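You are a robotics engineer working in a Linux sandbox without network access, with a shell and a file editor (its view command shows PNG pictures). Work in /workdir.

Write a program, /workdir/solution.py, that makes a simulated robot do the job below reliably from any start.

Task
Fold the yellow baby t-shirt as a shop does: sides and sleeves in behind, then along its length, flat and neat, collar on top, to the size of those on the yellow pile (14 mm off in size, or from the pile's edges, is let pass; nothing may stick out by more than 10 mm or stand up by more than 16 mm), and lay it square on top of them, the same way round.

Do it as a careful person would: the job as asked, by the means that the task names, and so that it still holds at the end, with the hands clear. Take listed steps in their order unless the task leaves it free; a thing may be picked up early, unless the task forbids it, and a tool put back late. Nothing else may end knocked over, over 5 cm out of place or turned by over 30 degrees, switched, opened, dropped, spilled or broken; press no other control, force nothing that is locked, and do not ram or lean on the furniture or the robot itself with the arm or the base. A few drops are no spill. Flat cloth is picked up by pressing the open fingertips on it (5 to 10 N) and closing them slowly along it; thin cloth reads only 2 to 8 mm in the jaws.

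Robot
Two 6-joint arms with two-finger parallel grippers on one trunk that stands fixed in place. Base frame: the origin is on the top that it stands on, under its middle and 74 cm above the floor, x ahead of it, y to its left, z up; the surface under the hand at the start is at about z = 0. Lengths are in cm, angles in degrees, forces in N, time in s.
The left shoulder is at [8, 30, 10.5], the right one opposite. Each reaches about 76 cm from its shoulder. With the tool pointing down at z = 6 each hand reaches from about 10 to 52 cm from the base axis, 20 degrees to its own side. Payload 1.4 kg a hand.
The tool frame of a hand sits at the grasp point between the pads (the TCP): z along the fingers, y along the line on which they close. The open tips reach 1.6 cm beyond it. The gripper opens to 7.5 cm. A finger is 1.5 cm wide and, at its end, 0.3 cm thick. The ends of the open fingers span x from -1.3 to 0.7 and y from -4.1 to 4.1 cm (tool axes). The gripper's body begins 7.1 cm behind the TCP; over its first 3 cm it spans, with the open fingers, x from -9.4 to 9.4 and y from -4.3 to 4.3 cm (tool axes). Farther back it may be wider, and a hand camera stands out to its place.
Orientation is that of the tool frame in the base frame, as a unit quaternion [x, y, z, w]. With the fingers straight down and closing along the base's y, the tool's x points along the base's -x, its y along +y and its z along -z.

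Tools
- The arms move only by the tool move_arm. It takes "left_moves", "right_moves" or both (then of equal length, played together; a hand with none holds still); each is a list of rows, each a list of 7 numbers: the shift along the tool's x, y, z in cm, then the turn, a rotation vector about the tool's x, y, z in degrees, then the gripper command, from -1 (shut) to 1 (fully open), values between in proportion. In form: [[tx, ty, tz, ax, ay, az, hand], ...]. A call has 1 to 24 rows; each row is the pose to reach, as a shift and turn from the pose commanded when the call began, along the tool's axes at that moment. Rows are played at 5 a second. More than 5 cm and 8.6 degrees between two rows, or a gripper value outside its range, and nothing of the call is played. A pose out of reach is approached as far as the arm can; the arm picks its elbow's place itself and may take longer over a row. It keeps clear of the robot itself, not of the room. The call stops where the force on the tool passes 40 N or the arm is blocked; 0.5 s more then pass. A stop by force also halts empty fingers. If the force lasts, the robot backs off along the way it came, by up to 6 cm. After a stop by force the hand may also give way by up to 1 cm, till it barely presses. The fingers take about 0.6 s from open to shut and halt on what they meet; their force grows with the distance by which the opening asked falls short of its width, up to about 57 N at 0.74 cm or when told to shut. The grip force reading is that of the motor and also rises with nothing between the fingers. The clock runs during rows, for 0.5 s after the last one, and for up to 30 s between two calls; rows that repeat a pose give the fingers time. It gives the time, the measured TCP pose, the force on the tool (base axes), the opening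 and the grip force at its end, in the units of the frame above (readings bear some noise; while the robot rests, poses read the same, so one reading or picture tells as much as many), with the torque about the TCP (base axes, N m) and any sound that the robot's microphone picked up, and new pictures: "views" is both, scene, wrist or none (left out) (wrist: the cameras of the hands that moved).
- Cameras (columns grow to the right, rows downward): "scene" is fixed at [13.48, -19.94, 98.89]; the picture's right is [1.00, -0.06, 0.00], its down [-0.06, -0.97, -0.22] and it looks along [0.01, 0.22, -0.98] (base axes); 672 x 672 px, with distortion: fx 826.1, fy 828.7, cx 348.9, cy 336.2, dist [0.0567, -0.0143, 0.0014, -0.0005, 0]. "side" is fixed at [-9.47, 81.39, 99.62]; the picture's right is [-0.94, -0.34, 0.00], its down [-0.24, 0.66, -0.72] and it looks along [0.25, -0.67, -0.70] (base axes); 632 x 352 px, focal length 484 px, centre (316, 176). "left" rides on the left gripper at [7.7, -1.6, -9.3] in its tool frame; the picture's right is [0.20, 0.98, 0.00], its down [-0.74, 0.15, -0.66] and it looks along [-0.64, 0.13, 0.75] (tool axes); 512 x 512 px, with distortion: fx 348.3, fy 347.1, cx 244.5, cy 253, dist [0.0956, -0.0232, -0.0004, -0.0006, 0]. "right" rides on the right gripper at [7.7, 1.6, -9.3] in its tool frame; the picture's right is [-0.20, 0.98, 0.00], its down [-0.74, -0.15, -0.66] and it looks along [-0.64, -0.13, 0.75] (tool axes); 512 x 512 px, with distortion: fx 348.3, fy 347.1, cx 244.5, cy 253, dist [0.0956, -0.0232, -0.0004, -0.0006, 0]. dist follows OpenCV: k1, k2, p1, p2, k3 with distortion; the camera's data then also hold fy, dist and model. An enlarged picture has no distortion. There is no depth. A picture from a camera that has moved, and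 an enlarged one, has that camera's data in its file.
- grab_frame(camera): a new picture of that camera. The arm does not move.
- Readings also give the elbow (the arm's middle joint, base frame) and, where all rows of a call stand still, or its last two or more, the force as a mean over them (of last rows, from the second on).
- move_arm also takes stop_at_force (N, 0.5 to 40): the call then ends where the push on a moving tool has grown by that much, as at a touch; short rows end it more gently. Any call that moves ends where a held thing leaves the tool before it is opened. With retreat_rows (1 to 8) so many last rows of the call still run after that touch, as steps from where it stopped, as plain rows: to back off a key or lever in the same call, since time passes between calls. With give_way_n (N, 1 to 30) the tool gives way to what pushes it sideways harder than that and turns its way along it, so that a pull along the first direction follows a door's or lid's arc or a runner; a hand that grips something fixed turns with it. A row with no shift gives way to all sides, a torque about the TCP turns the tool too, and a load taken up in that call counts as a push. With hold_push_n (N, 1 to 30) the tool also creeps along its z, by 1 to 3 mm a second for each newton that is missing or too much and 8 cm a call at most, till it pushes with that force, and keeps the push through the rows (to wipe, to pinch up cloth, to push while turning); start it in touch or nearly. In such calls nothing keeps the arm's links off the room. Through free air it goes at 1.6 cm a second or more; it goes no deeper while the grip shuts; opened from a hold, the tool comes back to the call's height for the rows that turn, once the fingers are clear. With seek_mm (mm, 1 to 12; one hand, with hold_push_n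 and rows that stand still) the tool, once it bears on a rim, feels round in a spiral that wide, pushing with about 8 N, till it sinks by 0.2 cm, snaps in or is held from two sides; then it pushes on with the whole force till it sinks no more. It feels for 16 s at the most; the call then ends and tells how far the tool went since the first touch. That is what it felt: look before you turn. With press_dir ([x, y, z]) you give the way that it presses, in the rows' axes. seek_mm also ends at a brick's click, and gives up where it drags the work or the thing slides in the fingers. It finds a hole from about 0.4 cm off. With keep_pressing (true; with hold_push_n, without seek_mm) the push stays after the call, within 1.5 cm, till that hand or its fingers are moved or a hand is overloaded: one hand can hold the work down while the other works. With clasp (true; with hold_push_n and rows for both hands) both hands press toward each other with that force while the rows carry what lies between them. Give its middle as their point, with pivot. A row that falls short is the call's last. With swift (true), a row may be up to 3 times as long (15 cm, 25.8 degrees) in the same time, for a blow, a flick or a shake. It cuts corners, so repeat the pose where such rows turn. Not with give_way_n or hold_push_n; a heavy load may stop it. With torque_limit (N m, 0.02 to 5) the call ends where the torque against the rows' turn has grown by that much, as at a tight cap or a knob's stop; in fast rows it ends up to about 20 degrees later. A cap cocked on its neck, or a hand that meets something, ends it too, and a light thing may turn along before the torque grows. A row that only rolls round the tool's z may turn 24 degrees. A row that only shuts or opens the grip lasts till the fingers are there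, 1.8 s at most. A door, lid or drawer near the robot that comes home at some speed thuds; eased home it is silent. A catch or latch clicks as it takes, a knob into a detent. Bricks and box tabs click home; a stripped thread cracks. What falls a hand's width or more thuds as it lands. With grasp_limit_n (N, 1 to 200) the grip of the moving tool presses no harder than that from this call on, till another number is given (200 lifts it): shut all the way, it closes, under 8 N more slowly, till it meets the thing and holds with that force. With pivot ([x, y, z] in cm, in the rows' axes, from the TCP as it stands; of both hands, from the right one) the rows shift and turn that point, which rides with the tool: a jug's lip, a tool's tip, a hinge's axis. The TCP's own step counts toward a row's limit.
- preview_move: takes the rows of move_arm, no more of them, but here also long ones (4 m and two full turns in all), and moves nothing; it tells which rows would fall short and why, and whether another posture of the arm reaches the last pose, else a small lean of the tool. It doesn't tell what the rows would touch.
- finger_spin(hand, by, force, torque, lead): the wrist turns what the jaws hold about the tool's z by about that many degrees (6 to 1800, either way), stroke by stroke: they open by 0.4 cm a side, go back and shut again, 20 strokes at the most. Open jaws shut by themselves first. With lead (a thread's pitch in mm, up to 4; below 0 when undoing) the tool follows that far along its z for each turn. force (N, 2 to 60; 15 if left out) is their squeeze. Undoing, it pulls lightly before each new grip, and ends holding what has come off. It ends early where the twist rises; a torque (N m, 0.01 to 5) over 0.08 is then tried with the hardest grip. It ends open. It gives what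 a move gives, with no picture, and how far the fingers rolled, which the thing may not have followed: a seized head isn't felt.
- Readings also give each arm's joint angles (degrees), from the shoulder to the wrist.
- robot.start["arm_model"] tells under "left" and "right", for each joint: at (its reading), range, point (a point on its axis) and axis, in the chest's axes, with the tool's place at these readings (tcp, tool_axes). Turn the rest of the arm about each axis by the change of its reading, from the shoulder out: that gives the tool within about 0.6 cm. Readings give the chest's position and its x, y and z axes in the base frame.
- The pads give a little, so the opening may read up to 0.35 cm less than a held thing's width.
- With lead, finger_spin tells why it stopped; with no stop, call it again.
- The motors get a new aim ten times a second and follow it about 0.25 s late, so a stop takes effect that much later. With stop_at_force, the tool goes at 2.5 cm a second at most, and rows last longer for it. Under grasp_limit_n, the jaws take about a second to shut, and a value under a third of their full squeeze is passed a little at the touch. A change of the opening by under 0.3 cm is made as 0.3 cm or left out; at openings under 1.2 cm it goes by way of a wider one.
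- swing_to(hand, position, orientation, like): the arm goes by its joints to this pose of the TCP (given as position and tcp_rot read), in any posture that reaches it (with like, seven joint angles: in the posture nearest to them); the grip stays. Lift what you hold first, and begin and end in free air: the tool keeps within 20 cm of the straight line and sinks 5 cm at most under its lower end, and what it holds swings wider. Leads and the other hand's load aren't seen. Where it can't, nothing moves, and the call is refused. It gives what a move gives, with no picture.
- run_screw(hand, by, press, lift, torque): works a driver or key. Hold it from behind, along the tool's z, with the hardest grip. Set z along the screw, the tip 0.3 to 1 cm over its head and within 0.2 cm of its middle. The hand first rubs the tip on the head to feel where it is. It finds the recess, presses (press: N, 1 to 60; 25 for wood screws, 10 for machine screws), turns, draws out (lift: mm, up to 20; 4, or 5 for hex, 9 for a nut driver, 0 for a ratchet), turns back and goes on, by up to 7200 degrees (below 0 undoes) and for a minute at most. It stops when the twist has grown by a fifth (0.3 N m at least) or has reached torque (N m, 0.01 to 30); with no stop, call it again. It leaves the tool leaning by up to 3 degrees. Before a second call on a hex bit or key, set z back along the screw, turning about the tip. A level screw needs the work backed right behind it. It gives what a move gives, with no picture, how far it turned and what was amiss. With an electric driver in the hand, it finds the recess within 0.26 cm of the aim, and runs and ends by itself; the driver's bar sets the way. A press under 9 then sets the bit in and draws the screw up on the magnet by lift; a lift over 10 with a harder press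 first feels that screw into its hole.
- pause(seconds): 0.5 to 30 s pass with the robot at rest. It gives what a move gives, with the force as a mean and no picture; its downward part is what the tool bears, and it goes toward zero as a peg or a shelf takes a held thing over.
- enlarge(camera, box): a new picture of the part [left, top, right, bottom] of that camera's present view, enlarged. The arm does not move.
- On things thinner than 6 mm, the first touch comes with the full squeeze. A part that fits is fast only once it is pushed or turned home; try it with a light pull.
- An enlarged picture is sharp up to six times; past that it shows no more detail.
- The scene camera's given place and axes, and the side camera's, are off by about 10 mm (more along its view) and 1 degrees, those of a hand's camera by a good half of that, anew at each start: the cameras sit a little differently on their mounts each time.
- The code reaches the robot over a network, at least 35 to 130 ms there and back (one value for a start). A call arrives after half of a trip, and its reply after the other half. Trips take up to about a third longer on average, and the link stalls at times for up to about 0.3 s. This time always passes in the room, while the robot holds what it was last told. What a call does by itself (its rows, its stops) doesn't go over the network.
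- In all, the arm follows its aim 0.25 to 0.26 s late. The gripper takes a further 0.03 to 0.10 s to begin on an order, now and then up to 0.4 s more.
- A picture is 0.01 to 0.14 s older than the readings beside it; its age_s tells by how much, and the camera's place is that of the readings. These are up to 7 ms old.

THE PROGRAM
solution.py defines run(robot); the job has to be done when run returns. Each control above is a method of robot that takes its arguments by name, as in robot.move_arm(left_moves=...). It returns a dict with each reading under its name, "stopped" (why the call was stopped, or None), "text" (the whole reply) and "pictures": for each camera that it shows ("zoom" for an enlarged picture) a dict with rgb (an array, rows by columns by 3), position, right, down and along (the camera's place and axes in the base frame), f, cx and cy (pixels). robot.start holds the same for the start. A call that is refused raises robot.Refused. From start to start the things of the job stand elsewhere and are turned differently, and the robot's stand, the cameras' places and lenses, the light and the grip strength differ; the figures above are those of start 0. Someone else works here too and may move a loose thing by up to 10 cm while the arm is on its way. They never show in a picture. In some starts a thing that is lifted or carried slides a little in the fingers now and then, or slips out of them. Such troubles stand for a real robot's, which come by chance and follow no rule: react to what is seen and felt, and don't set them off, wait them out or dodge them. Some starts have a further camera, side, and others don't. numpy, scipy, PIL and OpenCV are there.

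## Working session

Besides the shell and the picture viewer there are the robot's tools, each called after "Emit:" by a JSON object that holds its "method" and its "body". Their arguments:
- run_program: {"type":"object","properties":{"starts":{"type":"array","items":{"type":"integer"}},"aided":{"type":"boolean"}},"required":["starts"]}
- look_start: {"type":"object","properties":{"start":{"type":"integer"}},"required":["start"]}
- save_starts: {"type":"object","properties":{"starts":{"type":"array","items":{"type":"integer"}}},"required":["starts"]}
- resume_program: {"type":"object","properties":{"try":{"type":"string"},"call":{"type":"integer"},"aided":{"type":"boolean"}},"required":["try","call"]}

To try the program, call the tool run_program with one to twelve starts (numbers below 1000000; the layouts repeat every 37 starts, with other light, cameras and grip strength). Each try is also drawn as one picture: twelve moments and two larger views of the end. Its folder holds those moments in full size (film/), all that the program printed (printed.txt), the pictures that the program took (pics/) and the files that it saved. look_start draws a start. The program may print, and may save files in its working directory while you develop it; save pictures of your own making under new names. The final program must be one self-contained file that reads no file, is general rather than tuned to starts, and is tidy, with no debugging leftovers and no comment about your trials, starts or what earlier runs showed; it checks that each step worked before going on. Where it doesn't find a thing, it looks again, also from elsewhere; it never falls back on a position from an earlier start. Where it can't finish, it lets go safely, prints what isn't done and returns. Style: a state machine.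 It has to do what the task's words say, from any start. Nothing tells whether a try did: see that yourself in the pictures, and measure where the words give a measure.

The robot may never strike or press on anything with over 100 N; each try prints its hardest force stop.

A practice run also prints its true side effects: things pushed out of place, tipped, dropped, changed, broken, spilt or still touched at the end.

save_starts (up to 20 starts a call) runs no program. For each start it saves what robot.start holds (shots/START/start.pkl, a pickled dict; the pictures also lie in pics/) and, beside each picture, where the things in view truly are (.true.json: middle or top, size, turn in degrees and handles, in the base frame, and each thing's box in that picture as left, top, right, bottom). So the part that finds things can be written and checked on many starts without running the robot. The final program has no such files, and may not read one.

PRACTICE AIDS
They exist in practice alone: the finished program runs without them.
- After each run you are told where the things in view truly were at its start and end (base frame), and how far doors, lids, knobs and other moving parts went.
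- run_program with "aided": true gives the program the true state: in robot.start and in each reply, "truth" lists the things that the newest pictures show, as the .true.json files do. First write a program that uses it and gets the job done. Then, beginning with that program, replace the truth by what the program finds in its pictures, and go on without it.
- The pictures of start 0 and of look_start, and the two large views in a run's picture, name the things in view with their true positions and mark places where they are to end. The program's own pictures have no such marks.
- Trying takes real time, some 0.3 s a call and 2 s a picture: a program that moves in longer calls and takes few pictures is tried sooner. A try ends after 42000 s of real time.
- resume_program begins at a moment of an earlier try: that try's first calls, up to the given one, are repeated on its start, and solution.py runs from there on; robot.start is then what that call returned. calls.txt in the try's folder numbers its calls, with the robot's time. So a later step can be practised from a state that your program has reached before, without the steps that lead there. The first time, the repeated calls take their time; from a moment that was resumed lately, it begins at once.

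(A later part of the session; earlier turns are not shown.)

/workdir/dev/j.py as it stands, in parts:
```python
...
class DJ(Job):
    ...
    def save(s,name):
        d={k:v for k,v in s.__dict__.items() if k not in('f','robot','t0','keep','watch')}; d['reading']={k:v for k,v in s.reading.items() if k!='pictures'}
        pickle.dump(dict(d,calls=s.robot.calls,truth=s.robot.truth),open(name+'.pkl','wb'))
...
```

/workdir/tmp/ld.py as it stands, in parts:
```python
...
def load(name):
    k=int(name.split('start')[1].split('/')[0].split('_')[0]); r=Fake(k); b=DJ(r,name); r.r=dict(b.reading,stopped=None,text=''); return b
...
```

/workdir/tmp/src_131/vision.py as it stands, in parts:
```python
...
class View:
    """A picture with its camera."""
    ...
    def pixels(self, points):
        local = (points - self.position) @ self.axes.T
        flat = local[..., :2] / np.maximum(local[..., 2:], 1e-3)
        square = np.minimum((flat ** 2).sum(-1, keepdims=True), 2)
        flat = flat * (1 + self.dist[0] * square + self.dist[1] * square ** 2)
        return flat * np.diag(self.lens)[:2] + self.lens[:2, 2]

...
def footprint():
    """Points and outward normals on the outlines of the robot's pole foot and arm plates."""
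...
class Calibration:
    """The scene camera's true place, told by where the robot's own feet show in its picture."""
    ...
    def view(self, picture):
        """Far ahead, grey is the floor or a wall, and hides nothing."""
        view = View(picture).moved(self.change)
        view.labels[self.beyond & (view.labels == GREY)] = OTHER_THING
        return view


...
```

```bash
cd /workdir; ls runs/131_start41/ runs/131_start41/pics | head -60; grep -n "def fingertips" -A60 src/vision.py; ls -la --time-style=full-iso runs/131_start*/log.txt
```

```text
runs/131_start41/:
calls.txt
end_122.pkl
film
film.png
give_up_121.pkl
learn_arms_0.pkl
learn_arms_31.pkl
learn_arms_61.pkl
learn_arms_91.pkl
log.txt
pics
printed.txt
solution.py

runs/131_start41/pics:
000_left.json
000_left.png
000_right.json
000_right.png
000_scene.json
000_scene.png
000_side.json
000_side.png
002_scene.json
002_scene.png
004_scene.json
004_scene.png
006_scene.json
006_scene.png
009_scene.json
009_scene.png
011_scene.json
011_scene.png
013_scene.json
013_scene.png
015_scene.json
015_scene.png
018_scene.json
018_scene.png
020_scene.json
020_scene.png
022_scene.json
022_scene.png
024_scene.json
024_scene.png
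027_scene.json
027_scene.png
029_scene.json
029_scene.png
036_scene.json
036_scene.png
038_scene.json
038_scene.png
040_scene.json
040_scene.png
043_scene.json
043_scene.png
045_scene.json
045_scene.png
-rw-r--r-- 1 agent agent 23267 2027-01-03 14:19:13.645189542 +0000 runs/131_start15/log.txt
-rw-r--r-- 1 agent agent 19543 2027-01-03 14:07:23.117163573 +0000 runs/131_start18/log.txt
-rw-r--r-- 1 agent agent 22920 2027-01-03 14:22:39.649197072 +0000 runs/131_start19/log.txt
-rw-r--r-- 1 agent agent  7969 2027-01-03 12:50:06.553366080 +0000 runs/131_start41/log.txt
-rw-r--r-- 1 agent agent 23637 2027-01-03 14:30:12.481213622 +0000 runs/131_start43/log.txt
-rw-r--r-- 1 agent agent 21165 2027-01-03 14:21:02.141193508 +0000 runs/131_start48/log.txt
-rw-r--r-- 1 agent agent 26993 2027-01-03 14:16:37.865903444 +0000 runs/131_start68/log.txt
-rw-r--r-- 1 agent agent 20652 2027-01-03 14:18:31.265187993 +0000 runs/131_start7/log.txt
-rw-r--r-- 1 agent agent 20102 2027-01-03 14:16:28.637183511 +0000 runs/131_start71/log.txt
-rw-r--r-- 1 agent agent 33597 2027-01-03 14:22:24.321196511 +0000 runs/131_start75/log.txt
-rw-r--r-- 1 agent agent 21215 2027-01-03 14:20:47.829662625 +0000 runs/131_start76/log.txt
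-rw-r--r-- 1 agent agent 31505 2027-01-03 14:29:24.525310697 +0000 runs/131_start94/log.txt
```

```bash
cd /workdir; cat src/vision.py
```

```text
from motion import *

# ---------------------------------------------------------------- pictures

UNSEEN, TABLE, CLOTH, OTHER_THING, GREY = range(5)
FINGER_POINT = np.array([.6, .15, 1.6])
SIGHTED_POINT = np.array([-.18, 0, -.12])
USUAL_ERRORS = np.array([.7, .7, .7, 3.5, 1.3, 1.3, .15, .15, .15])
CLOTH_HEIGHT = .4


def colour_labels(rgb):
    """Sort pixels by their hue, with the wood of the table as the colour reference."""
    smooth = cv2.GaussianBlur(rgb.astype(np.float32), (0, 0), 1)
    red, green, blue = np.log(smooth + 4).transpose(2, 0, 1)
    cold, warm = green - red, green - blue
    dim = smooth.max(2) < .42 * np.percentile(smooth.max(2), 75)
    off_wood = cold + .45 * warm + .075
    wood = ~dim & (cold < -.1) & (warm > .1) & (warm < .55) & (np.abs(off_wood) < .13)
    wood_warm = .3
    if wood.mean() > .05:
        off_wood, wood_warm = off_wood - np.median(off_wood[wood]), np.median(warm[wood])
    labels = np.full(cold.shape, OTHER_THING, np.uint8)
    labels[(warm > .05) & (off_wood > -.08) & ((off_wood < .065) | (cold < -.14))] = TABLE
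    labels[(np.hypot(cold, warm) < .13) | dim] = GREY
    labels[(warm > .37 + wood_warm / 2) & (off_wood > .1) & (cold < -.06) & (smooth.max(2) > 30)] = CLOTH
    return labels


class View:
    """A picture with its camera."""

    def __init__(self, picture):
        self.rgb, self.position = picture["rgb"], np.array(picture["position"], float)
        self.axes = np.array([picture["right"], picture["down"], picture["along"]], float)
        self.lens = np.array([[picture["f"], 0, picture["cx"]], [0, picture.get("fy", picture["f"]), picture["cy"]],
                              [0, 0, 1]], float)
        self.dist = np.array(picture.get("dist", np.zeros(5)), float)
        self.labels = colour_labels(self.rgb)

    def moved(self, change, pivot=None):
        """The view with its camera shifted (cm) and turned (degrees) about a point."""
        other, turn = copy.copy(self), Rotation.from_rotvec(change[3:], degrees=True)
        pivot = self.position if pivot is None else pivot
        other.position, other.axes = pivot + turn.apply(self.position - pivot) + change[:3], turn.apply(self.axes)
        return other

    def blank(self, frame, half, height):
        """Leave out what a box standing on the table covers in the picture."""
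        steps = np.linspace(-1, 1, 9)
        across, along, up = (a.ravel() for a in np.meshgrid(steps * half[0], steps * half[1], (0, height)))
        points = np.c_[frame.point(across, along), up]
        points = points[(points - self.position) @ self.axes[2] > 2]
        if len(points):
            hull = cv2.convexHull(np.clip(self.pixels(points), -2000, 2000).astype(np.int32))
            cv2.fillConvexPoly(self.labels, hull, GREY)
        return self

    def blank_balls(self, centres, radii):
        for centre, radius in zip(centres, radii):
            depth = (centre - self.position) @ self.axes[2]
            if depth > radius:
                cv2.circle(self.labels, np.clip(self.pixels(centre), -5000, 5000).astype(int).tolist(),
                           int(self.lens[0, 0] * radius / depth), GREY, -1)

    def sees(self, points):
        pixels = self.pixels(points)
        return np.all((pixels > 0) & (pixels < self.rgb.shape[1::-1]))

    def pixels(self, points):
        local = (points - self.position) @ self.axes.T
        flat = local[..., :2] / np.maximum(local[..., 2:], 1e-3)
        square = np.minimum((flat ** 2).sum(-1, keepdims=True), 2)
        flat = flat * (1 + self.dist[0] * square + self.dist[1] * square ** 2)
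        return flat * np.diag(self.lens)[:2] + self.lens[:2, 2]

    def rays(self, pixels):
        flat = cv2.undistortPoints(np.array(pixels, float).reshape(-1, 1, 2), self.lens, self.dist)[:, 0]
        return np.c_[flat, np.ones(len(flat))]

    def ground(self, rays, height):
        """Where rays meet a level plane."""
        rays = rays @ self.axes
        return self.position[:2] + rays[:, :2] * (height - self.position[2]) / np.minimum(rays[:, 2:], -.05)


def footprint():
    """Points and outward normals on the outlines of the robot's pole foot and arm plates."""
    marks = [(*at(5.2 * way - [.1, 0], .6), *way) for way in heading(np.arange(-110, 111, 10))]
    for sign in (1, -1):
        for end in (9.96, -9.96):
            marks += [(6 + x, sign * 30 + end, .2, 0, np.sign(end)) for x in np.linspace(-2.5, 2.5, 9)]
            marks += [(6 + 3.4 * x, sign * 30 + share * end, .2, x, 0)
                      for x in (1, -1) for share in np.linspace(.55, .9, 6)]
    marks = np.array(marks)
    return marks[:, :3], np.c_[marks[:, 3:], np.zeros(len(marks))]


class Calibration:
    """The scene camera's true place, told by where the robot's own feet show in its picture."""

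    def __init__(self, picture):
        given = View(picture)
        grey = ndimage.binary_closing(given.labels == GREY, iterations=4, border_value=1)
        self.gap = np.where(grey, .5 - ndimage.distance_transform_edt(grey), ndimage.distance_transform_edt(~grey) - .5)
        marks, normals = footprint()
        shifts = np.stack(np.meshgrid(*[np.arange(-6, 6.1, .3)] * 2, [0]), -1).reshape(-1, 1, 3)

        def on_edge(view, points):
            return (self.gaps(view, points + .8 * normals) > 0) & (self.gaps(view, points - .8 * normals) < 0)

        self.change = np.r_[shifts[np.argmax(on_edge(given, marks - shifts).sum(1)), 0], 0, 0, 0]
        for _ in range(3):
            shown = marks[on_edge(given.moved(self.change), marks)]
            self.change = optimize.least_squares(lambda change: np.r_[
                np.arcsinh(self.gaps(given.moved(change), shown)) / 2, change / [1.2, 1.2, 3, 1.2, 1.2, 1.2]],
                self.change).x
        view, (rows, columns) = given.moved(self.change), grey.shape
        pixels = np.stack(np.meshgrid(np.arange(columns), np.arange(rows)), -1).reshape(-1, 2).astype(float)
        self.beyond = view.ground(view.rays(pixels), 0)[:, 0].reshape(grey.shape) > 38

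    def gaps(self, view, points):
        """Pixels from the edge of something grey, below zero on it."""
        pixels = np.moveaxis(view.pixels(points)[..., ::-1], -1, 0)
        return ndimage.map_coordinates(self.gap, pixels, order=1)

    def view(self, picture):
        """Far ahead, grey is the floor or a wall, and hides nothing."""
        view = View(picture).moved(self.change)
        view.labels[self.beyond & (view.labels == GREY)] = OTHER_THING
        return view


def sighted_tip(view, empty, tip, fingers):
    """The point of the shut fingers in a scene picture: the foremost pixels that are darker than without the hand."""
    expected = view.pixels(tip)
    way = unit(expected - view.pixels(tip - fingers))
    now, before = (cv2.GaussianBlur(v.rgb[..., 0].astype(np.float32), (0, 0), .6) for v in (view, empty))
    dark = np.argwhere(ndimage.binary_opening(now < .55 * before))[:, ::-1]
    dark = dark[np.linalg.norm(dark - expected, axis=1) < 50]
    if len(dark) < 50:
        return None
    behind = (dark @ way).max() - dark @ way
    point = dark[behind < 1].mean(0)
    middle = dark[(behind < 5) & (np.linalg.norm(dark - point, axis=1) < 16)].mean(0)
    return middle + way * ((point - middle) @ way)


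def arm_errors(model, view, joints, pixels):
    """The errors of an arm that best explain where its fingertips were sighted, and how many sightings agree."""
    def misses(errors):
        tips, rotations = model.with_errors(errors).forward(joints)
        return (view.pixels(tips + rotations.apply(SIGHTED_POINT)) - pixels) / 2

    errors = optimize.least_squares(lambda e: np.r_[np.arcsinh(misses(e).ravel()), e / USUAL_ERRORS], np.zeros(9)).x
    return errors, np.sum(np.linalg.norm(misses(errors), axis=1) < 3)


def fingertip_pixel(view, expected):
    """The point of the dark finger that reaches up into a wrist picture near the expected pixel."""
    left, top = np.maximum(np.round(expected).astype(int) - [45, 45], 0)
    patch = cv2.GaussianBlur(view.rgb[top:top + 130, left:left + 90].max(2), (0, 0), 1)
    dark = patch < (np.percentile(patch[:40], 30) + np.percentile(patch[90:], 15)) / 2
    parts = ndimage.label(dark)[0]
    rows, columns = np.nonzero(parts == np.argmax(np.bincount(parts[-1], minlength=2)[1:]) + 1)
    if len(rows) < 400 or rows.min() < 3:
        return None
    return np.array([left + columns[rows <= rows.min() + 2].mean(), top + rows.min()])


def mount_error(view, position, rotation, opening):
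    """How far a wrist camera sits from its given place, in its own axes, told by the fingertips."""
    tips = position + rotation.apply((FINGER_POINT + [0, opening / 2, 0]) * [[1, 1, 1], [1, -1, 1]])
    seen = [fingertip_pixel(view, pixel) for pixel in view.pixels(tips)] if view.sees(tips) else [None]
    if any(pixel is None for pixel in seen):
        return None
    fit = optimize.least_squares(lambda shift: np.r_[
        (view.pixels(tips - shift @ view.axes) - seen).ravel() / 2, shift / .6], np.zeros(3))
    return fit.x if fit.cost < 15 else None


# ---------------------------------------------------------------- the table from above

CELL = .2
GRID = np.stack(np.meshgrid(np.arange(-8, 64, CELL), np.arange(-68, 68, CELL), indexing="ij"), -1)


def cells(points):
    return np.moveaxis((np.asarray(points)[..., :2] - GRID[0, 0]) / CELL, -1, 0)


def look_up(grid, points, order=0):
    return ndimage.map_coordinates(grid, cells(points), order=order, mode="nearest")


def disc(radius):
    return cv2.getStructuringElement(cv2.MORPH_ELLIPSE, (2 * round(radius / CELL) + 1,) * 2)


def grown(mask, radius):
    return cv2.dilate(mask.astype(np.uint8), disc(radius)) > 0


def shrunk(mask, radius):
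    return ~grown(~mask, radius)


class Map:
    """Labels and colours on a level plane; each view fills in what is still hidden."""

    def __init__(self, views, height=CLOTH_HEIGHT):
        self.height, self.labels = height, np.full(GRID.shape[:2], UNSEEN, np.uint8)
        self.rgb, self.view = np.zeros((*GRID.shape[:2], 3), np.uint8), views[0]
        for view in views:
            self.add(view)

    def add(self, view):
        points = np.dstack([GRID, np.full(GRID.shape[:2], self.height)])
        pixels = view.pixels(points).astype(np.float32)
        labels = cv2.remap(view.labels, pixels, None, cv2.INTER_NEAREST)
        labels[np.linalg.norm(GRID - view.position[:2], axis=-1) > 2.2 * (view.position[2] - self.height)] = UNSEEN
        hidden = grown(shrunk(np.isin(self.labels, (UNSEEN, GREY)), 2.5), 3)
        fill = (self.labels == UNSEEN) | (hidden & ~np.isin(labels, (UNSEEN, GREY)))
        self.labels[fill] = labels[fill]
        self.rgb[fill] = cv2.remap(view.rgb, pixels, None, cv2.INTER_LINEAR)[fill]

    def far_edge(self):
        """How far ahead the table is seen to end; endless where the picture ends first."""
        middle = self.labels[:, np.abs(GRID[0, :, 1]) < 20]
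        seen, top = (middle != UNSEEN).mean(1), np.isin(middle, (TABLE, CLOTH)).mean(1)
        beyond = (GRID[:, 0, 0] > 35) & (seen > .2) & (top < .3 * seen)
        return GRID[np.argmax(beyond), 0, 0] if beyond.any() else np.inf

    def shapes(self):
        """The pieces of yellow cloth, largest first; a print on them counts as cloth."""
        cloth = grown(shrunk(self.labels == CLOTH, .2), .2)
        plain = grown(shrunk((self.labels == TABLE) & ~grown(cloth, .2), .4), .6)
        if not cloth.any():
            return []
        plain |= self.rgb.max(2) < .6 * np.median(self.rgb.max(2)[cloth])
        parts, count = ndimage.label(~plain & ~cloth)
        small = np.bincount(parts.ravel()) * CELL ** 2 < 70
        prints = small[parts] & shrunk(grown(cloth, 4), 4)
        parts, count = ndimage.label(ndimage.binary_fill_holes(cloth | grown(shrunk(prints, .2), .4) & ~plain))
        areas = np.bincount(parts.ravel()) * CELL ** 2
        return [Shape(parts == i, self) for i in np.argsort(-areas[1:]) + 1 if areas[i] > 60]


class Shape:
    """One piece of cloth on a map."""

    def __init__(self, mask, table):
        self.mask, self.map = mask, table
        self.area, self.centre = mask.sum() * CELL ** 2, GRID[mask].mean(0)
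        self.gap = cv2.GaussianBlur(CELL * np.where(mask, .5 - ndimage.distance_transform_edt(mask),
                                                    ndimage.distance_transform_edt(~mask) - .5), (0, 0), 1)
        contour = max(cv2.findContours(mask.astype(np.uint8), cv2.RETR_EXTERNAL, cv2.CHAIN_APPROX_NONE)[0], key=len)
        ring = ndimage.gaussian_filter1d(GRID[contour[:, 0, 1], contour[:, 0, 0]], 1.5, axis=0, mode="wrap")
        along = np.r_[0, np.cumsum(np.linalg.norm(np.diff(ring, axis=0), axis=1))]
        ring = np.array([np.interp(np.arange(0, along[-1], .25), along, column) for column in ring.T]).T
        tangent = bearing(np.roll(ring, -2, 0) - np.roll(ring, 2, 0))
        self.outward = heading(tangent - 90)
        self.outline = ring + CELL / 2 * self.outward
        self.hidden = grown(shrunk(np.isin(table.labels, (UNSEEN, GREY)) & ~mask, .6), 1.2)
        self.seen = ~look_up(self.hidden, self.outline)

    def gaps(self, points):
        """Distance outside the outline; below zero inside."""
        return look_up(self.gap, points, 1)

    def farthest(self, direction):
        return self.outline[np.argmax(self.outline @ direction)]

    def edge(self, start, direction):
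        """Where a line from inside leaves the cloth."""
        line = start + np.arange(0, 30, .05)[:, None] * direction
        inside = np.flatnonzero(self.gaps(line) < 0)
        return line[inside[-1] if len(inside) else 0]

    def reach(self, frame, sign, low, high):
        """How far out the cloth goes to one side of a frame, between two places along it."""
        across, along = frame.local(self.outline).T
        return (sign * across[(along > low) & (along < high)]).max(initial=0)

    def box(self, angle, spread):
        """The middle and the half sizes of the tightest box round the cloth, turned up to spread from an angle."""
        frames = [Frame(self.centre, angle + turn) for turn in np.arange(-spread, spread + .1, .5)]
        low, high = np.percentile([frame.local(self.outline) for frame in frames], (2, 98), axis=1)
        best = np.argmin((np.maximum(high - low - 2 * PILE_HALF + 2.5, 0) ** 2).sum(1))
        outline = frames[best].local(self.outline)
        return frames[best].shifted(*(outline.min(0) + outline.max(0)) / 2), np.ptp(outline, axis=0) / 2

    def top(self):
        """The top of a stack, without the sides that the camera sees below it."""
        eye = self.map.view.position
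        foot = GRID + (eye[:2] - GRID) * (self.map.height - 1) / (eye[2] - 1)
        mask = self.mask & look_up(self.mask | self.hidden, foot)
        return Shape(mask, self.map) if mask.sum() > .3 * self.mask.sum() else self

    def print_frame(self):
        """Where the print shows, and which way is up by it: the duck sits above blue waves."""
        red, green, blue = np.log(self.map.rgb + 4.).transpose(2, 0, 1)
        spots = shrunk(self.mask, .4) & (green > np.median(green[self.mask]) - .5)
        pale = spots & (green - blue < .45 * np.median((green - blue)[self.mask]))
        white = shrunk(pale & (green > np.median(green[self.mask]) + .08), .2)
        waves = pale & (green < np.median(green[self.mask]) + .05) & (red - green < .04) & ~grown(white, .6)
        if white.sum() * CELL ** 2 < .5:
            return None
        centre, line = GRID[white].mean(0), GRID[waves]
        if len(line) * CELL ** 2 < .3:
            return Frame(centre, bearing(centre - self.centre))
        up = bearing(centre - line.mean(0))
        spreads, ways = np.linalg.eigh(np.cov(line.T))
        return Frame(centre, up + wrap(bearing(ways[:, 0]) - up, 180) * (spreads[1] > 2 + 20 * spreads[0]))

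    def creases(self, frame, half, low, high, lengthwise=False):
        """The area of the dark lines on unprinted cloth within a box in a frame; all, or only those along x."""
        red, green, blue = np.log(self.map.rgb + np.float32(4)).transpose(2, 0, 1)
        kernel = np.ones((1, 7), np.uint8) if lengthwise else disc(.7)
        dark = cv2.morphologyEx(cv2.GaussianBlur((red + green) / 2, (0, 0), .8), cv2.MORPH_BLACKHAT, kernel) > .08
        plain = shrunk(self.mask & (green - blue > .6 * np.median((green - blue)[self.mask])), .8)
        across, along = np.moveaxis(frame.local(GRID), -1, 0)
        return (dark & plain & (np.abs(across) < half) & (along > low) & (along < high)).sum() * CELL ** 2

    def straight_run(self, start, step, longest=10):
        """How far the outline goes on straight from one of its points."""
        points = np.take(self.outline, start + step * np.arange(2, 4 * longest + 1), axis=0, mode="wrap")
        for count in range(4, len(points)):
            if np.abs((points[:count] - points[0]) @ heading(bearing(points[count] - points[0]) + 90)).max() > .5:
                break
        return (count + 2) / 4

    def cuffs(self):
        """Corners with a stitch line along a short end and a long straight side: (score, corner, end, side)."""
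        ring, shade = self.outline, np.log(self.map.rgb[..., :2].sum(2) + 10.)
        bend = wrap(bearing(np.roll(ring, -6, 0) - ring) - bearing(ring - np.roll(ring, 6, 0)))
        found = []
        for i in np.flatnonzero((bend == ndimage.maximum_filter1d(bend, 11, mode="wrap")) & (bend > 40) & self.seen):
            for step in (1, -1):
                end, side = (unit(ring[(i + far) % len(ring)] - ring[(i + near) % len(ring)])
                             for near, far in ((2 * step, 9 * step), (-2 * step, -14 * step)))
                inward = heading(bearing(end) + 90 * step)
                depths, runs = np.meshgrid(np.arange(.5, 2.6, .1), np.arange(.4, 2.2, .2))
                valley = 0
                for skew in (-.25, 0, .25):
                    spots = (ring[(i + 2 * step) % len(ring)] + runs[..., None] * end
                             + (depths + skew * (runs - 1.3))[..., None] * inward)
                    profile = look_up(shade, spots, 1)
                    dips = np.minimum(profile[:, :-8], profile[:, 8:]) - profile[:, 4:-4]
                    valley = max(valley, np.percentile(dips, 25, axis=0).max())
                score = ((.2 + min(valley / .06, 1)) * (min(self.straight_run(i, -step), 8) / 8) ** 2
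                         * (1 if self.straight_run(i, step) < 9 else .3) * (1 if abs(end @ side) < .6 else .3))
                found.append((score, ring[i], end, side))
        return found

    def both_cuffs(self, frame, slack=1.5):
        """The likeliest cuff on each side of a frame, within about slack of the widest place; its left one first."""
        found, pair = self.cuffs(), []
        if not found:
            raise Trouble("the shirt shows no corner")
        for sign in (1, -1):
            widest = (sign * frame.local(self.outline)[:, 0]).max()
            pair.append(max(found, key=lambda c: (c[0] + .1) * np.exp((sign * frame.local(c[1])[0] - widest) / slack)))
        return pair

    def hung_square(self):
        """Whether a straight hem lies well beyond the line between the two ends, as after hanging from the cuffs."""
        left, right = (self.farthest(heading(way)) for way in (90, -90))
        line, across = Frame((left + right) / 2, bearing(left - right) - 90), np.arange(-6, 7)
        far = np.array([line.local(self.edge(line.point(place, 4), line.up))[1] for place in across])
        return far.min() > 16 and np.ptp(far) < 2.4 and self.reach(line, 1, 8, 30) + self.reach(line, -1, 8, 30) < 26.5

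    def fresh_pairs(self):
        """Pairs of one of the two ends along y and another corner, the left one first; chance varies their order."""
        ends, pairs = self.both_cuffs(Frame(self.centre, 0)), []
        line = Frame(ends[0][1], bearing(ends[1][1] - ends[0][1]))
        for corner in self.cuffs():
            apart = [distance(corner[1], end[1]) for end in ends]
            for end, span in zip(ends, apart):
                if min(apart) > 10 and span > 16:
                    worth = np.log(corner[0] + .2) + abs(line.local(corner[1])[0]) / 5 + min(span, 34) / 6
                    pairs.append((worth + np.random.uniform(0, 1.5), sorted((corner, end), key=lambda c: -c[1][1])))
        return [pair for _, pair in sorted(pairs, key=lambda p: -p[0])][:3] or [ends]


# ---------------------------------------------------------------- fitting outlines

class Pattern:
    """A symmetric outline, from named edges of its left half that run from the hem to the collar."""

    def __init__(self, *edges):
        points, normals, names = [], [], []
        for name, start, end in edges:
            count = max(2, round(distance(start, end) / .8))
            points += list(np.linspace(start, end, 2 * count + 1)[1::2])
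            normals += [heading(bearing(np.subtract(end, start)) - 90)] * count
            names += [name] * count
        self.points, self.normals = (np.vstack([half, np.multiply(half, [-1, 1])]) for half in (points, normals))
        self.names = np.array(names * 2)

    def misses(self, shape, frame):
        """How far each point of the pattern lies outside the cloth."""
        return shape.gaps(frame.point(*self.points.T))

    def fit(self, shape, angles=np.arange(0, 360, 10), trusted=None, side=0, stretch=0):
        """The frame in which the pattern, or its trusted edges, best matches the cloth; it may stretch by a share."""
        use = np.isin(self.names, trusted or self.names) & (side * self.points[:, 0] >= -5)
        points, normals = self.points[use], self.normals[use]
        shifts = np.stack(np.meshgrid(*[np.arange(-12, 12.1, 1.2)] * 2), -1).reshape(-1, 1, 2)
        trials = []
        for angle in angles:
            frame = Frame(shape.centre, angle)
            frame = Frame(frame.point(*-self.points.mean(0)), angle)
            outer, inner = (frame.point(*(points + depth * normals)[::2].T) + shifts for depth in (1, -1))
            miss = np.abs(look_up(shape.gap, outer) - 1) + np.abs(look_up(shape.gap, inner) + 1)
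            cost = np.where(look_up(shape.hidden, outer), 2, np.minimum(miss, 4)).mean(1)
            trials.append((cost.min(), *(frame.origin + shifts[np.argmin(cost), 0]), angle, 0, 0))

        def misses(pose):
            spots = Frame(pose[:2], pose[2]).point(*(points * (1 + stretch * np.tanh(pose[3:]))).T)
            return np.r_[np.where(look_up(shape.hidden, spots), .6, shape.gaps(spots)),
                         (pose - guess) / [30, 30, 30, 2, 2]]

        fits = []
        for _, *guess in sorted(trials)[:3]:
            pose = np.array(guess)
            for scale in (1, .4):
                fit = optimize.least_squares(misses, pose, loss="cauchy", f_scale=scale, x_scale=[1, 1, 4, 1, 1])
                pose = fit.x
            fits.append((fit.cost, *pose))
        x, y, angle = min(fits)[1:4]
        return Frame((x, y), angle)

    def share(self, shape, frame, names=None, side=0, within=1.3):
        """The share of the visible points of some edges that lie on the outline."""
        use = np.isin(self.names, names or self.names) & (side * self.points[:, 0] >= 0)
        use &= ~look_up(shape.hidden, frame.point(*self.points.T))
        return np.mean(np.abs(self.misses(shape, frame)[use]) < within) if use.any() else 0


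def register(view, tip, shape, reach, search):
    """Lay a wrist view over a shape: the corrected view, its shift at the fingertips, and how well it fits."""
    height = shape.map.height
    cloth = ndimage.binary_fill_holes(cv2.morphologyEx((view.labels == CLOTH).astype(np.uint8), cv2.MORPH_OPEN,
                                                       np.ones((5, 5), np.uint8)))
    bare = cv2.erode(((view.labels != GREY) & ~cloth).astype(np.uint8), np.ones((7, 7), np.uint8)) > 0
    edge = cloth & ~ndimage.binary_erosion(cloth, border_value=1) & ndimage.binary_dilation(bare, iterations=7)
    lattice = np.zeros_like(cloth)
    lattice[4::9, 4::9] = True

    def rays_of(mask, every=1):
        pixels = np.argwhere(mask)[::every, ::-1]
        rays = view.rays(pixels) if len(pixels) else np.zeros((0, 3))
        return rays[np.linalg.norm(view.ground(rays, height) - tip[:2], axis=1) < reach]

    edges, inside, outside = rays_of(edge, 3), rays_of(cloth & lattice), rays_of(bare & lattice)
    if len(edges) < 20:
        return view, np.zeros(2), 0
    shifts = np.stack(np.meshgrid(*[np.arange(-search, search + .1, .5)] * 2), -1).reshape(-1, 1, 2)
    cost = .01 * (shifts[:, 0] ** 2).sum(1) / search
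    for rays, low, high, sign in ((edges, -1.5, 1.5, 1), (inside, 0, 1.5, 1), (outside, -1.5, 0, 1)):
        if len(rays):
            spots = view.ground(rays, height) + shifts
            miss = np.abs(np.clip(look_up(shape.gap, spots), low, high))
            cost = cost + np.where(look_up(shape.hidden, spots), .4 * (low < 0 < high), miss).mean(1)
    change = np.r_[shifts[np.argmin(cost), 0], 0, 0, 0, 0]
    guess, spread = change.copy(), np.array([1, 1, .4, 3, 3, 3])
    edges = edges[~look_up(shape.hidden, view.moved(change, tip).ground(edges, height))]
    if len(edges) < 20:
        return view, np.zeros(2), 0
    weights = np.sqrt(40 / len(edges))

    def misses(change):
        return shape.gaps(view.moved(change, tip).ground(edges, height))

    for scale in (.8, .3):
        change = optimize.least_squares(lambda c: np.r_[
            weights * np.sign(misses(c)) * np.sqrt(np.log1p((misses(c) / scale) ** 2)), (c - guess) / spread],
            change, x_scale=spread).x
    return view.moved(change, tip), change[:2], np.mean(np.abs(misses(change)) < .4)
```

```bash
cd /workdir; python3 - <<'E'
from PIL import Image
import glob
fs=sorted(glob.glob('runs/131_start41/pics/*_scene.png'))[1:15]
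W=400
im=Image.new('RGB',(W*5,W*3))
for i,f in enumerate(fs):
    im.paste(Image.open(f).resize((W,W)),(i%5*W,i//5*W))
im.save('tmp/a.jpg',quality=85)
E
```

```text
(no output)
```

View /workdir/tmp/a.jpg

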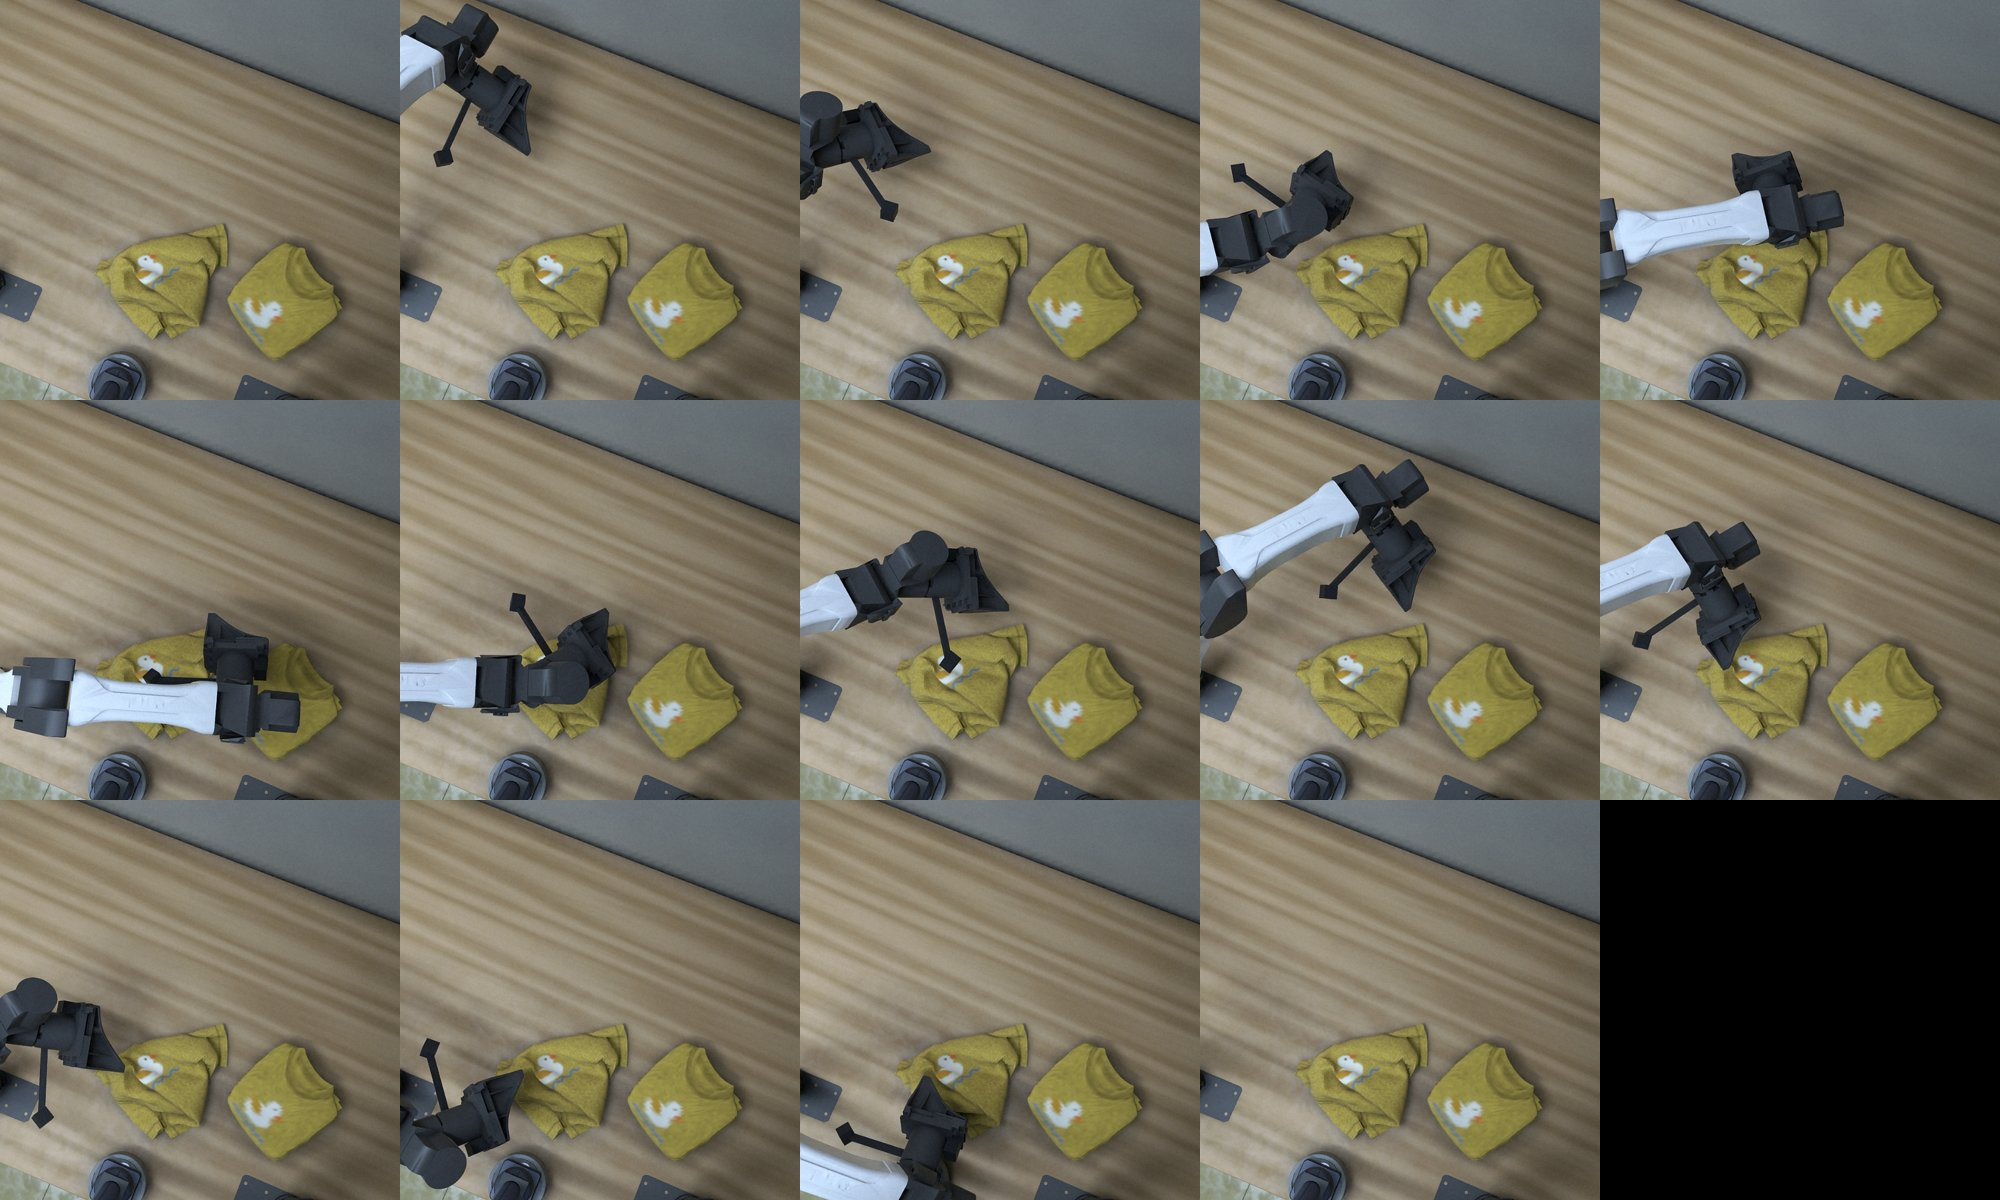

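```bash
cd /workdir; cat tmp/ld.py; ls shots | tr '\n' ' '; cat > tmp/c1.py <<'E'
import sys,json,glob
sys.path.insert(0,'/workdir/src')
from job import *
from PIL import Image
def pic(f):
    d=json.load(open(f[:-4]+'.json')); d['rgb']=np.array(Image.open(f).convert('RGB')); return d
if __name__=='__main__':
    p=pic('runs/131_start41/pics/000_scene.png')
    print({k:v for k,v in p.items() if k!='rgb'})
    c=Calibration(p); print(c.change.round(2))
    v=c.view(p); im=p['rgb'].copy()
    m,n=footprint()
    for q in v.pixels(m): cv2.circle(im,tuple(int(a) for a in q),2,(255,0,0),-1)
    for q in View(p).pixels(m): cv2.circle(im,tuple(int(a) for a in q),2,(0,255,0),-1)
    lab=(View(p).labels*60).astype(np.uint8)
    Image.fromarray(np.hstack([im,np.dstack([lab]*3)])).save('tmp/a.jpg',quality=90)
E
python3 tmp/c1.py
```

```text
import sys; sys.path.insert(0,'/workdir/dev')
from fake import *
class Halt(Exception): pass
def load(name):
    k=int(name.split('start')[1].split('/')[0].split('_')[0]); r=Fake(k); b=DJ(r,name); r.r=dict(b.reading,stopped=None,text=''); return b
def nodes(p,every=1):
    for h,n in p.nodes.items(): print(h,f'cost {p.cost:.0f} clash {p.clash:.1f}',*[str(x.round().astype(int).tolist()).replace(' ','') for x in n[::every]])
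0 1 10 11 12 13 14 15 16 17 18 19 2 20 21 22 23 24 25 26 27 28 29 3 30 31 32 33 34 35 36 37 38 39 4 5 6 7 8 9 {'position': [20.16, -8.53, 101.06], 'right': [0.3723, -0.9281, 0.0], 'down': [-0.9136, -0.3665, -0.1761], 'along': [0.1634, 0.0655, -0.9844], 'f': 897.5, 'cx': 348.9, 'cy': 336.2, 'fy': 900.3, 'dist': [0.0567, -0.0143, 0.0014, -0.0005, 0], 'model': 'radial', 'age_s': 0.073}
[-1.49  1.21 -1.51  1.98  2.6  -0.55]
```

View /workdir/tmp/a.jpg

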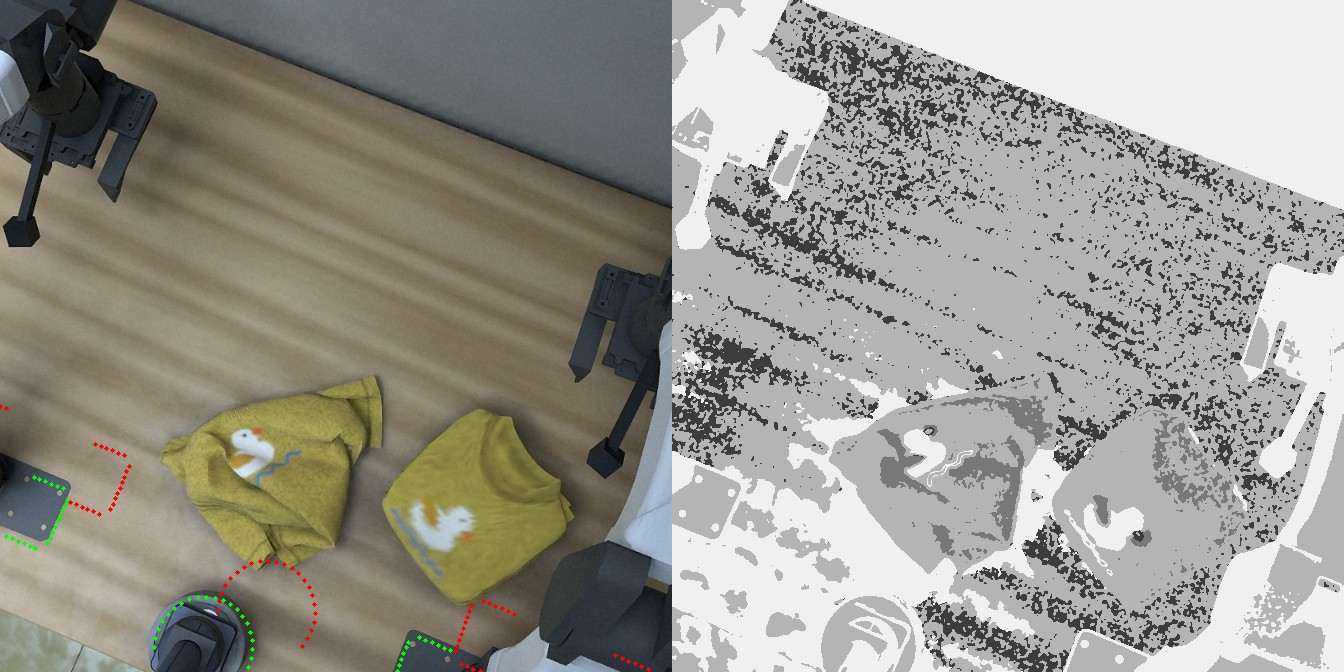

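Emit:
{"method": "save_starts", "body": {"starts": [41,1000,1001,1002,1003,1004,1005,1006,1007,1008,1009,1010,1011,1012,1013,1014,1015,1016,1017,1018]}}

```text
shots/41: start.pkl, pics/000_scene.true.json, pics/000_right.true.json, pics/000_left.true.json, pics/000_side.true.json
shots/1000: start.pkl, pics/000_scene.true.json, pics/000_right.true.json, pics/000_left.true.json, pics/000_side.true.json
shots/1001: start.pkl, pics/000_scene.true.json, pics/000_right.true.json, pics/000_left.true.json, pics/000_side.true.json
shots/1002: start.pkl, pics/000_scene.true.json, pics/000_right.true.json, pics/000_left.true.json, pics/000_side.true.json
shots/1003: start.pkl, pics/000_scene.true.json, pics/000_right.true.json, pics/000_left.true.json, pics/000_side.true.json
shots/1004: start.pkl, pics/000_scene.true.json, pics/000_right.true.json, pics/000_left.true.json, pics/000_side.true.json
shots/1005: start.pkl, pics/000_scene.true.json, pics/000_right.true.json, pics/000_left.true.json, pics/000_side.true.json
shots/1006: start.pkl, pics/000_scene.true.json, pics/000_right.true.json, pics/000_left.true.json, pics/000_side.true.json
shots/1007: start.pkl, pics/000_scene.true.json, pics/000_right.true.json, pics/000_left.true.json, pics/000_side.true.json
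shots/1008: start.pkl, pics/000_scene.true.json, pics/000_right.true.json, pics/000_left.true.json, pics/000_side.true.json
shots/1009: start.pkl, pics/000_scene.true.json, pics/000_right.true.json, pics/000_left.true.json, pics/000_side.true.json
shots/1010: start.pkl, pics/000_scene.true.json, pics/000_right.true.json, pics/000_left.true.json, pics/000_side.true.json
shots/1011: start.pkl, pics/000_scene.true.json, pics/000_right.true.json, pics/000_left.true.json, pics/000_side.true.json
shots/1012: start.pkl, pics/000_scene.true.json, pics/000_right.true.json, pics/000_left.true.json, pics/000_side.true.json
shots/1013: start.pkl, pics/000_scene.true.json, pics/000_right.true.json, pics/000_left.true.json, pics/000_side.true.json
shots/1014: start.pkl, pics/000_scene.true.json, pics/000_right.true.json, pics/000_left.true.json, pics/000_side.true.json
shots/1015: start.pkl, pics/000_scene.true.json, pics/000_right.true.json, pics/000_left.true.json, pics/000_side.true.json
shots/1016: start.pkl, pics/000_scene.true.json, pics/000_right.true.json, pics/000_left.true.json, pics/000_side.true.json
shots/1017: start.pkl, pics/000_scene.true.json, pics/000_right.true.json, pics/000_left.true.json, pics/000_side.true.json
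shots/1018: start.pkl, pics/000_scene.true.json, pics/000_right.true.json, pics/000_left.true.json, pics/000_side.true.json
```

Emit:
{"method": "save_starts", "body": {"starts": [1019,1020,1021,1022,1023,1024,1025,1026,1027,1028,1029,1030,1031,1032,1033,1034,1035,1036,1037,1038]}}

```text
shots/1019: start.pkl, pics/000_scene.true.json, pics/000_right.true.json, pics/000_left.true.json, pics/000_side.true.json
shots/1020: start.pkl, pics/000_scene.true.json, pics/000_right.true.json, pics/000_left.true.json, pics/000_side.true.json
shots/1021: start.pkl, pics/000_scene.true.json, pics/000_right.true.json, pics/000_left.true.json, pics/000_side.true.json
shots/1022: start.pkl, pics/000_scene.true.json, pics/000_right.true.json, pics/000_left.true.json, pics/000_side.true.json
shots/1023: start.pkl, pics/000_scene.true.json, pics/000_right.true.json, pics/000_left.true.json, pics/000_side.true.json
shots/1024: start.pkl, pics/000_scene.true.json, pics/000_right.true.json, pics/000_left.true.json, pics/000_side.true.json
shots/1025: start.pkl, pics/000_scene.true.json, pics/000_right.true.json, pics/000_left.true.json, pics/000_side.true.json
shots/1026: start.pkl, pics/000_scene.true.json, pics/000_right.true.json, pics/000_left.true.json, pics/000_side.true.json
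shots/1027: start.pkl, pics/000_scene.true.json, pics/000_right.true.json, pics/000_left.true.json, pics/000_side.true.json
shots/1028: start.pkl, pics/000_scene.true.json, pics/000_right.true.json, pics/000_left.true.json, pics/000_side.true.json
shots/1029: start.pkl, pics/000_scene.true.json, pics/000_right.true.json, pics/000_left.true.json, pics/000_side.true.json
shots/1030: start.pkl, pics/000_scene.true.json, pics/000_right.true.json, pics/000_left.true.json, pics/000_side.true.json
shots/1031: start.pkl, pics/000_scene.true.json, pics/000_right.true.json, pics/000_left.true.json, pics/000_side.true.json
shots/1032: start.pkl, pics/000_scene.true.json, pics/000_right.true.json, pics/000_left.true.json, pics/000_side.true.json
shots/1033: start.pkl, pics/000_scene.true.json, pics/000_right.true.json, pics/000_left.true.json, pics/000_side.true.json
shots/1034: start.pkl, pics/000_scene.true.json, pics/000_right.true.json, pics/000_left.true.json, pics/000_side.true.json
shots/1035: start.pkl, pics/000_scene.true.json, pics/000_right.true.json, pics/000_left.true.json, pics/000_side.true.json
shots/1036: start.pkl, pics/000_scene.true.json, pics/000_right.true.json, pics/000_left.true.json, pics/000_side.true.json
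shots/1037: start.pkl, pics/000_scene.true.json, pics/000_right.true.json, pics/000_left.true.json, pics/000_side.true.json
shots/1038: start.pkl, pics/000_scene.true.json, pics/000_right.true.json, pics/000_left.true.json, pics/000_side.true.json
```

Emit:
{"method": "save_starts", "body": {"starts": [1039,1040,1041,1042,1043,1044,1045,1046,1047,1048,1049,1050,1051,1052,1053,1054,1055,1056,1057,1058]}}

```text
shots/1039: start.pkl, pics/000_scene.true.json, pics/000_right.true.json, pics/000_left.true.json, pics/000_side.true.json
shots/1040: start.pkl, pics/000_scene.true.json, pics/000_right.true.json, pics/000_left.true.json, pics/000_side.true.json
shots/1041: start.pkl, pics/000_scene.true.json, pics/000_right.true.json, pics/000_left.true.json, pics/000_side.true.json
shots/1042: start.pkl, pics/000_scene.true.json, pics/000_right.true.json, pics/000_left.true.json, pics/000_side.true.json
shots/1043: start.pkl, pics/000_scene.true.json, pics/000_right.true.json, pics/000_left.true.json, pics/000_side.true.json
shots/1044: start.pkl, pics/000_scene.true.json, pics/000_right.true.json, pics/000_left.true.json, pics/000_side.true.json
shots/1045: start.pkl, pics/000_scene.true.json, pics/000_right.true.json, pics/000_left.true.json, pics/000_side.true.json
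shots/1046: start.pkl, pics/000_scene.true.json, pics/000_right.true.json, pics/000_left.true.json, pics/000_side.true.json
shots/1047: start.pkl, pics/000_scene.true.json, pics/000_right.true.json, pics/000_left.true.json, pics/000_side.true.json
shots/1048: start.pkl, pics/000_scene.true.json, pics/000_right.true.json, pics/000_left.true.json, pics/000_side.true.json
shots/1049: start.pkl, pics/000_scene.true.json, pics/000_right.true.json, pics/000_left.true.json, pics/000_side.true.json
shots/1050: start.pkl, pics/000_scene.true.json, pics/000_right.true.json, pics/000_left.true.json, pics/000_side.true.json
shots/1051: start.pkl, pics/000_scene.true.json, pics/000_right.true.json, pics/000_left.true.json, pics/000_side.true.json
shots/1052: start.pkl, pics/000_scene.true.json, pics/000_right.true.json, pics/000_left.true.json, pics/000_side.true.json
shots/1053: start.pkl, pics/000_scene.true.json, pics/000_right.true.json, pics/000_left.true.json, pics/000_side.true.json
shots/1054: start.pkl, pics/000_scene.true.json, pics/000_right.true.json, pics/000_left.true.json, pics/000_side.true.json
shots/1055: start.pkl, pics/000_scene.true.json, pics/000_right.true.json, pics/000_left.true.json, pics/000_side.true.json
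shots/1056: start.pkl, pics/000_scene.true.json, pics/000_right.true.json, pics/000_left.true.json, pics/000_side.true.json
shots/1057: start.pkl, pics/000_scene.true.json, pics/000_right.true.json, pics/000_left.true.json, pics/000_side.true.json
shots/1058: start.pkl, pics/000_scene.true.json, pics/000_right.true.json, pics/000_left.true.json, pics/000_side.true.json
```

```bash
cd /workdir; ls shots/1000 shots/1000/pics; cat shots/1000/pics/000_scene.true.json | head -c 1500
```

```text
shots/1000:
pics
start.pkl

shots/1000/pics:
000_left.json
000_left.png
000_left.true.json
000_right.json
000_right.png
000_right.true.json
000_scene.json
000_scene.png
000_scene.true.json
000_side.json
000_side.png
000_side.true.json
{"time_s": 0.0, "things": [{"name": "yellow baby t-shirt", "centre": [22.8, 23.2, 1.7], "corners": [[33.1, 20.0, 1.0], [30.9, 28.6, 3.2], [12.5, 33.8, 0.7], [19.0, 10.2, 1.1]], "top_z": 5.2, "own_corners": [[19.9, 20.0, 0.2], [23.9, 21.1, 0.2], [19.3, 32.7, 0.2], [30.1, 21.1, 1.2]], "lies_open": 0.35, "neck": [21.3, 14.6, 0.3], "box": [45, 266, 252, 414]}, {"name": "aloe sample pack", "centre": [34.5, -34.5, 1.2], "size": [10.0, 2.4, 5.2], "yaw": 94.0, "tilt": 90, "foot_top_z": [0.0, 2.4], "box": [574, 294, 655, 337]}, {"name": "rose sample pack", "centre": [25.0, -34.5, 1.2], "size": [10.0, 2.4, 5.2], "yaw": 85.0, "tilt": 90, "foot_top_z": [0.0, 2.4], "box": [565, 362, 616, 411]}, {"name": "teal sample box inner wall", "centre": [25.0, -48.2, 0.2], "handles": [[25.0, -46.6, 0.2]], "moves": "turns", "axis": [1.0, 0.0, 0.0], "pivot": [25.0, -50.6, 0.2], "now": -0.0, "shut_open": [90.0, 0.0], "box": [695, 469, 700, 485]}, {"name": "camomile sample pack", "centre": [15.5, -34.5, 1.2], "size": [10.0, 2.4, 5.2], "yaw": 92.0, "tilt": 90, "foot_top_z": [0.0, 2.4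], "box": [560, 443, 603, 485]}, {"name": "folded baby t-shirt", "centre": [23.5, 52.0, 5.0], "size": [16.3, 17.8, 2.0], "yaw": 106.0, "tilt": 0, "foot_top_z": [4.0, 6.0]}, {"name": "folded baby t-shirt", "centre": [23.1, 52.1, 3.0], "size": [16.3, 17.8, 2.0], "yaw": 107.0, "tilt": 0, "foot_top_z": [1.8, 4.2]}, {"name": "folded baby t-shirt", "centre": [22.7, 51.4, 1.0], "size": [16.3, 17.8, 2.0], "yaw": 105.0, "tilt": 0, "fo
```

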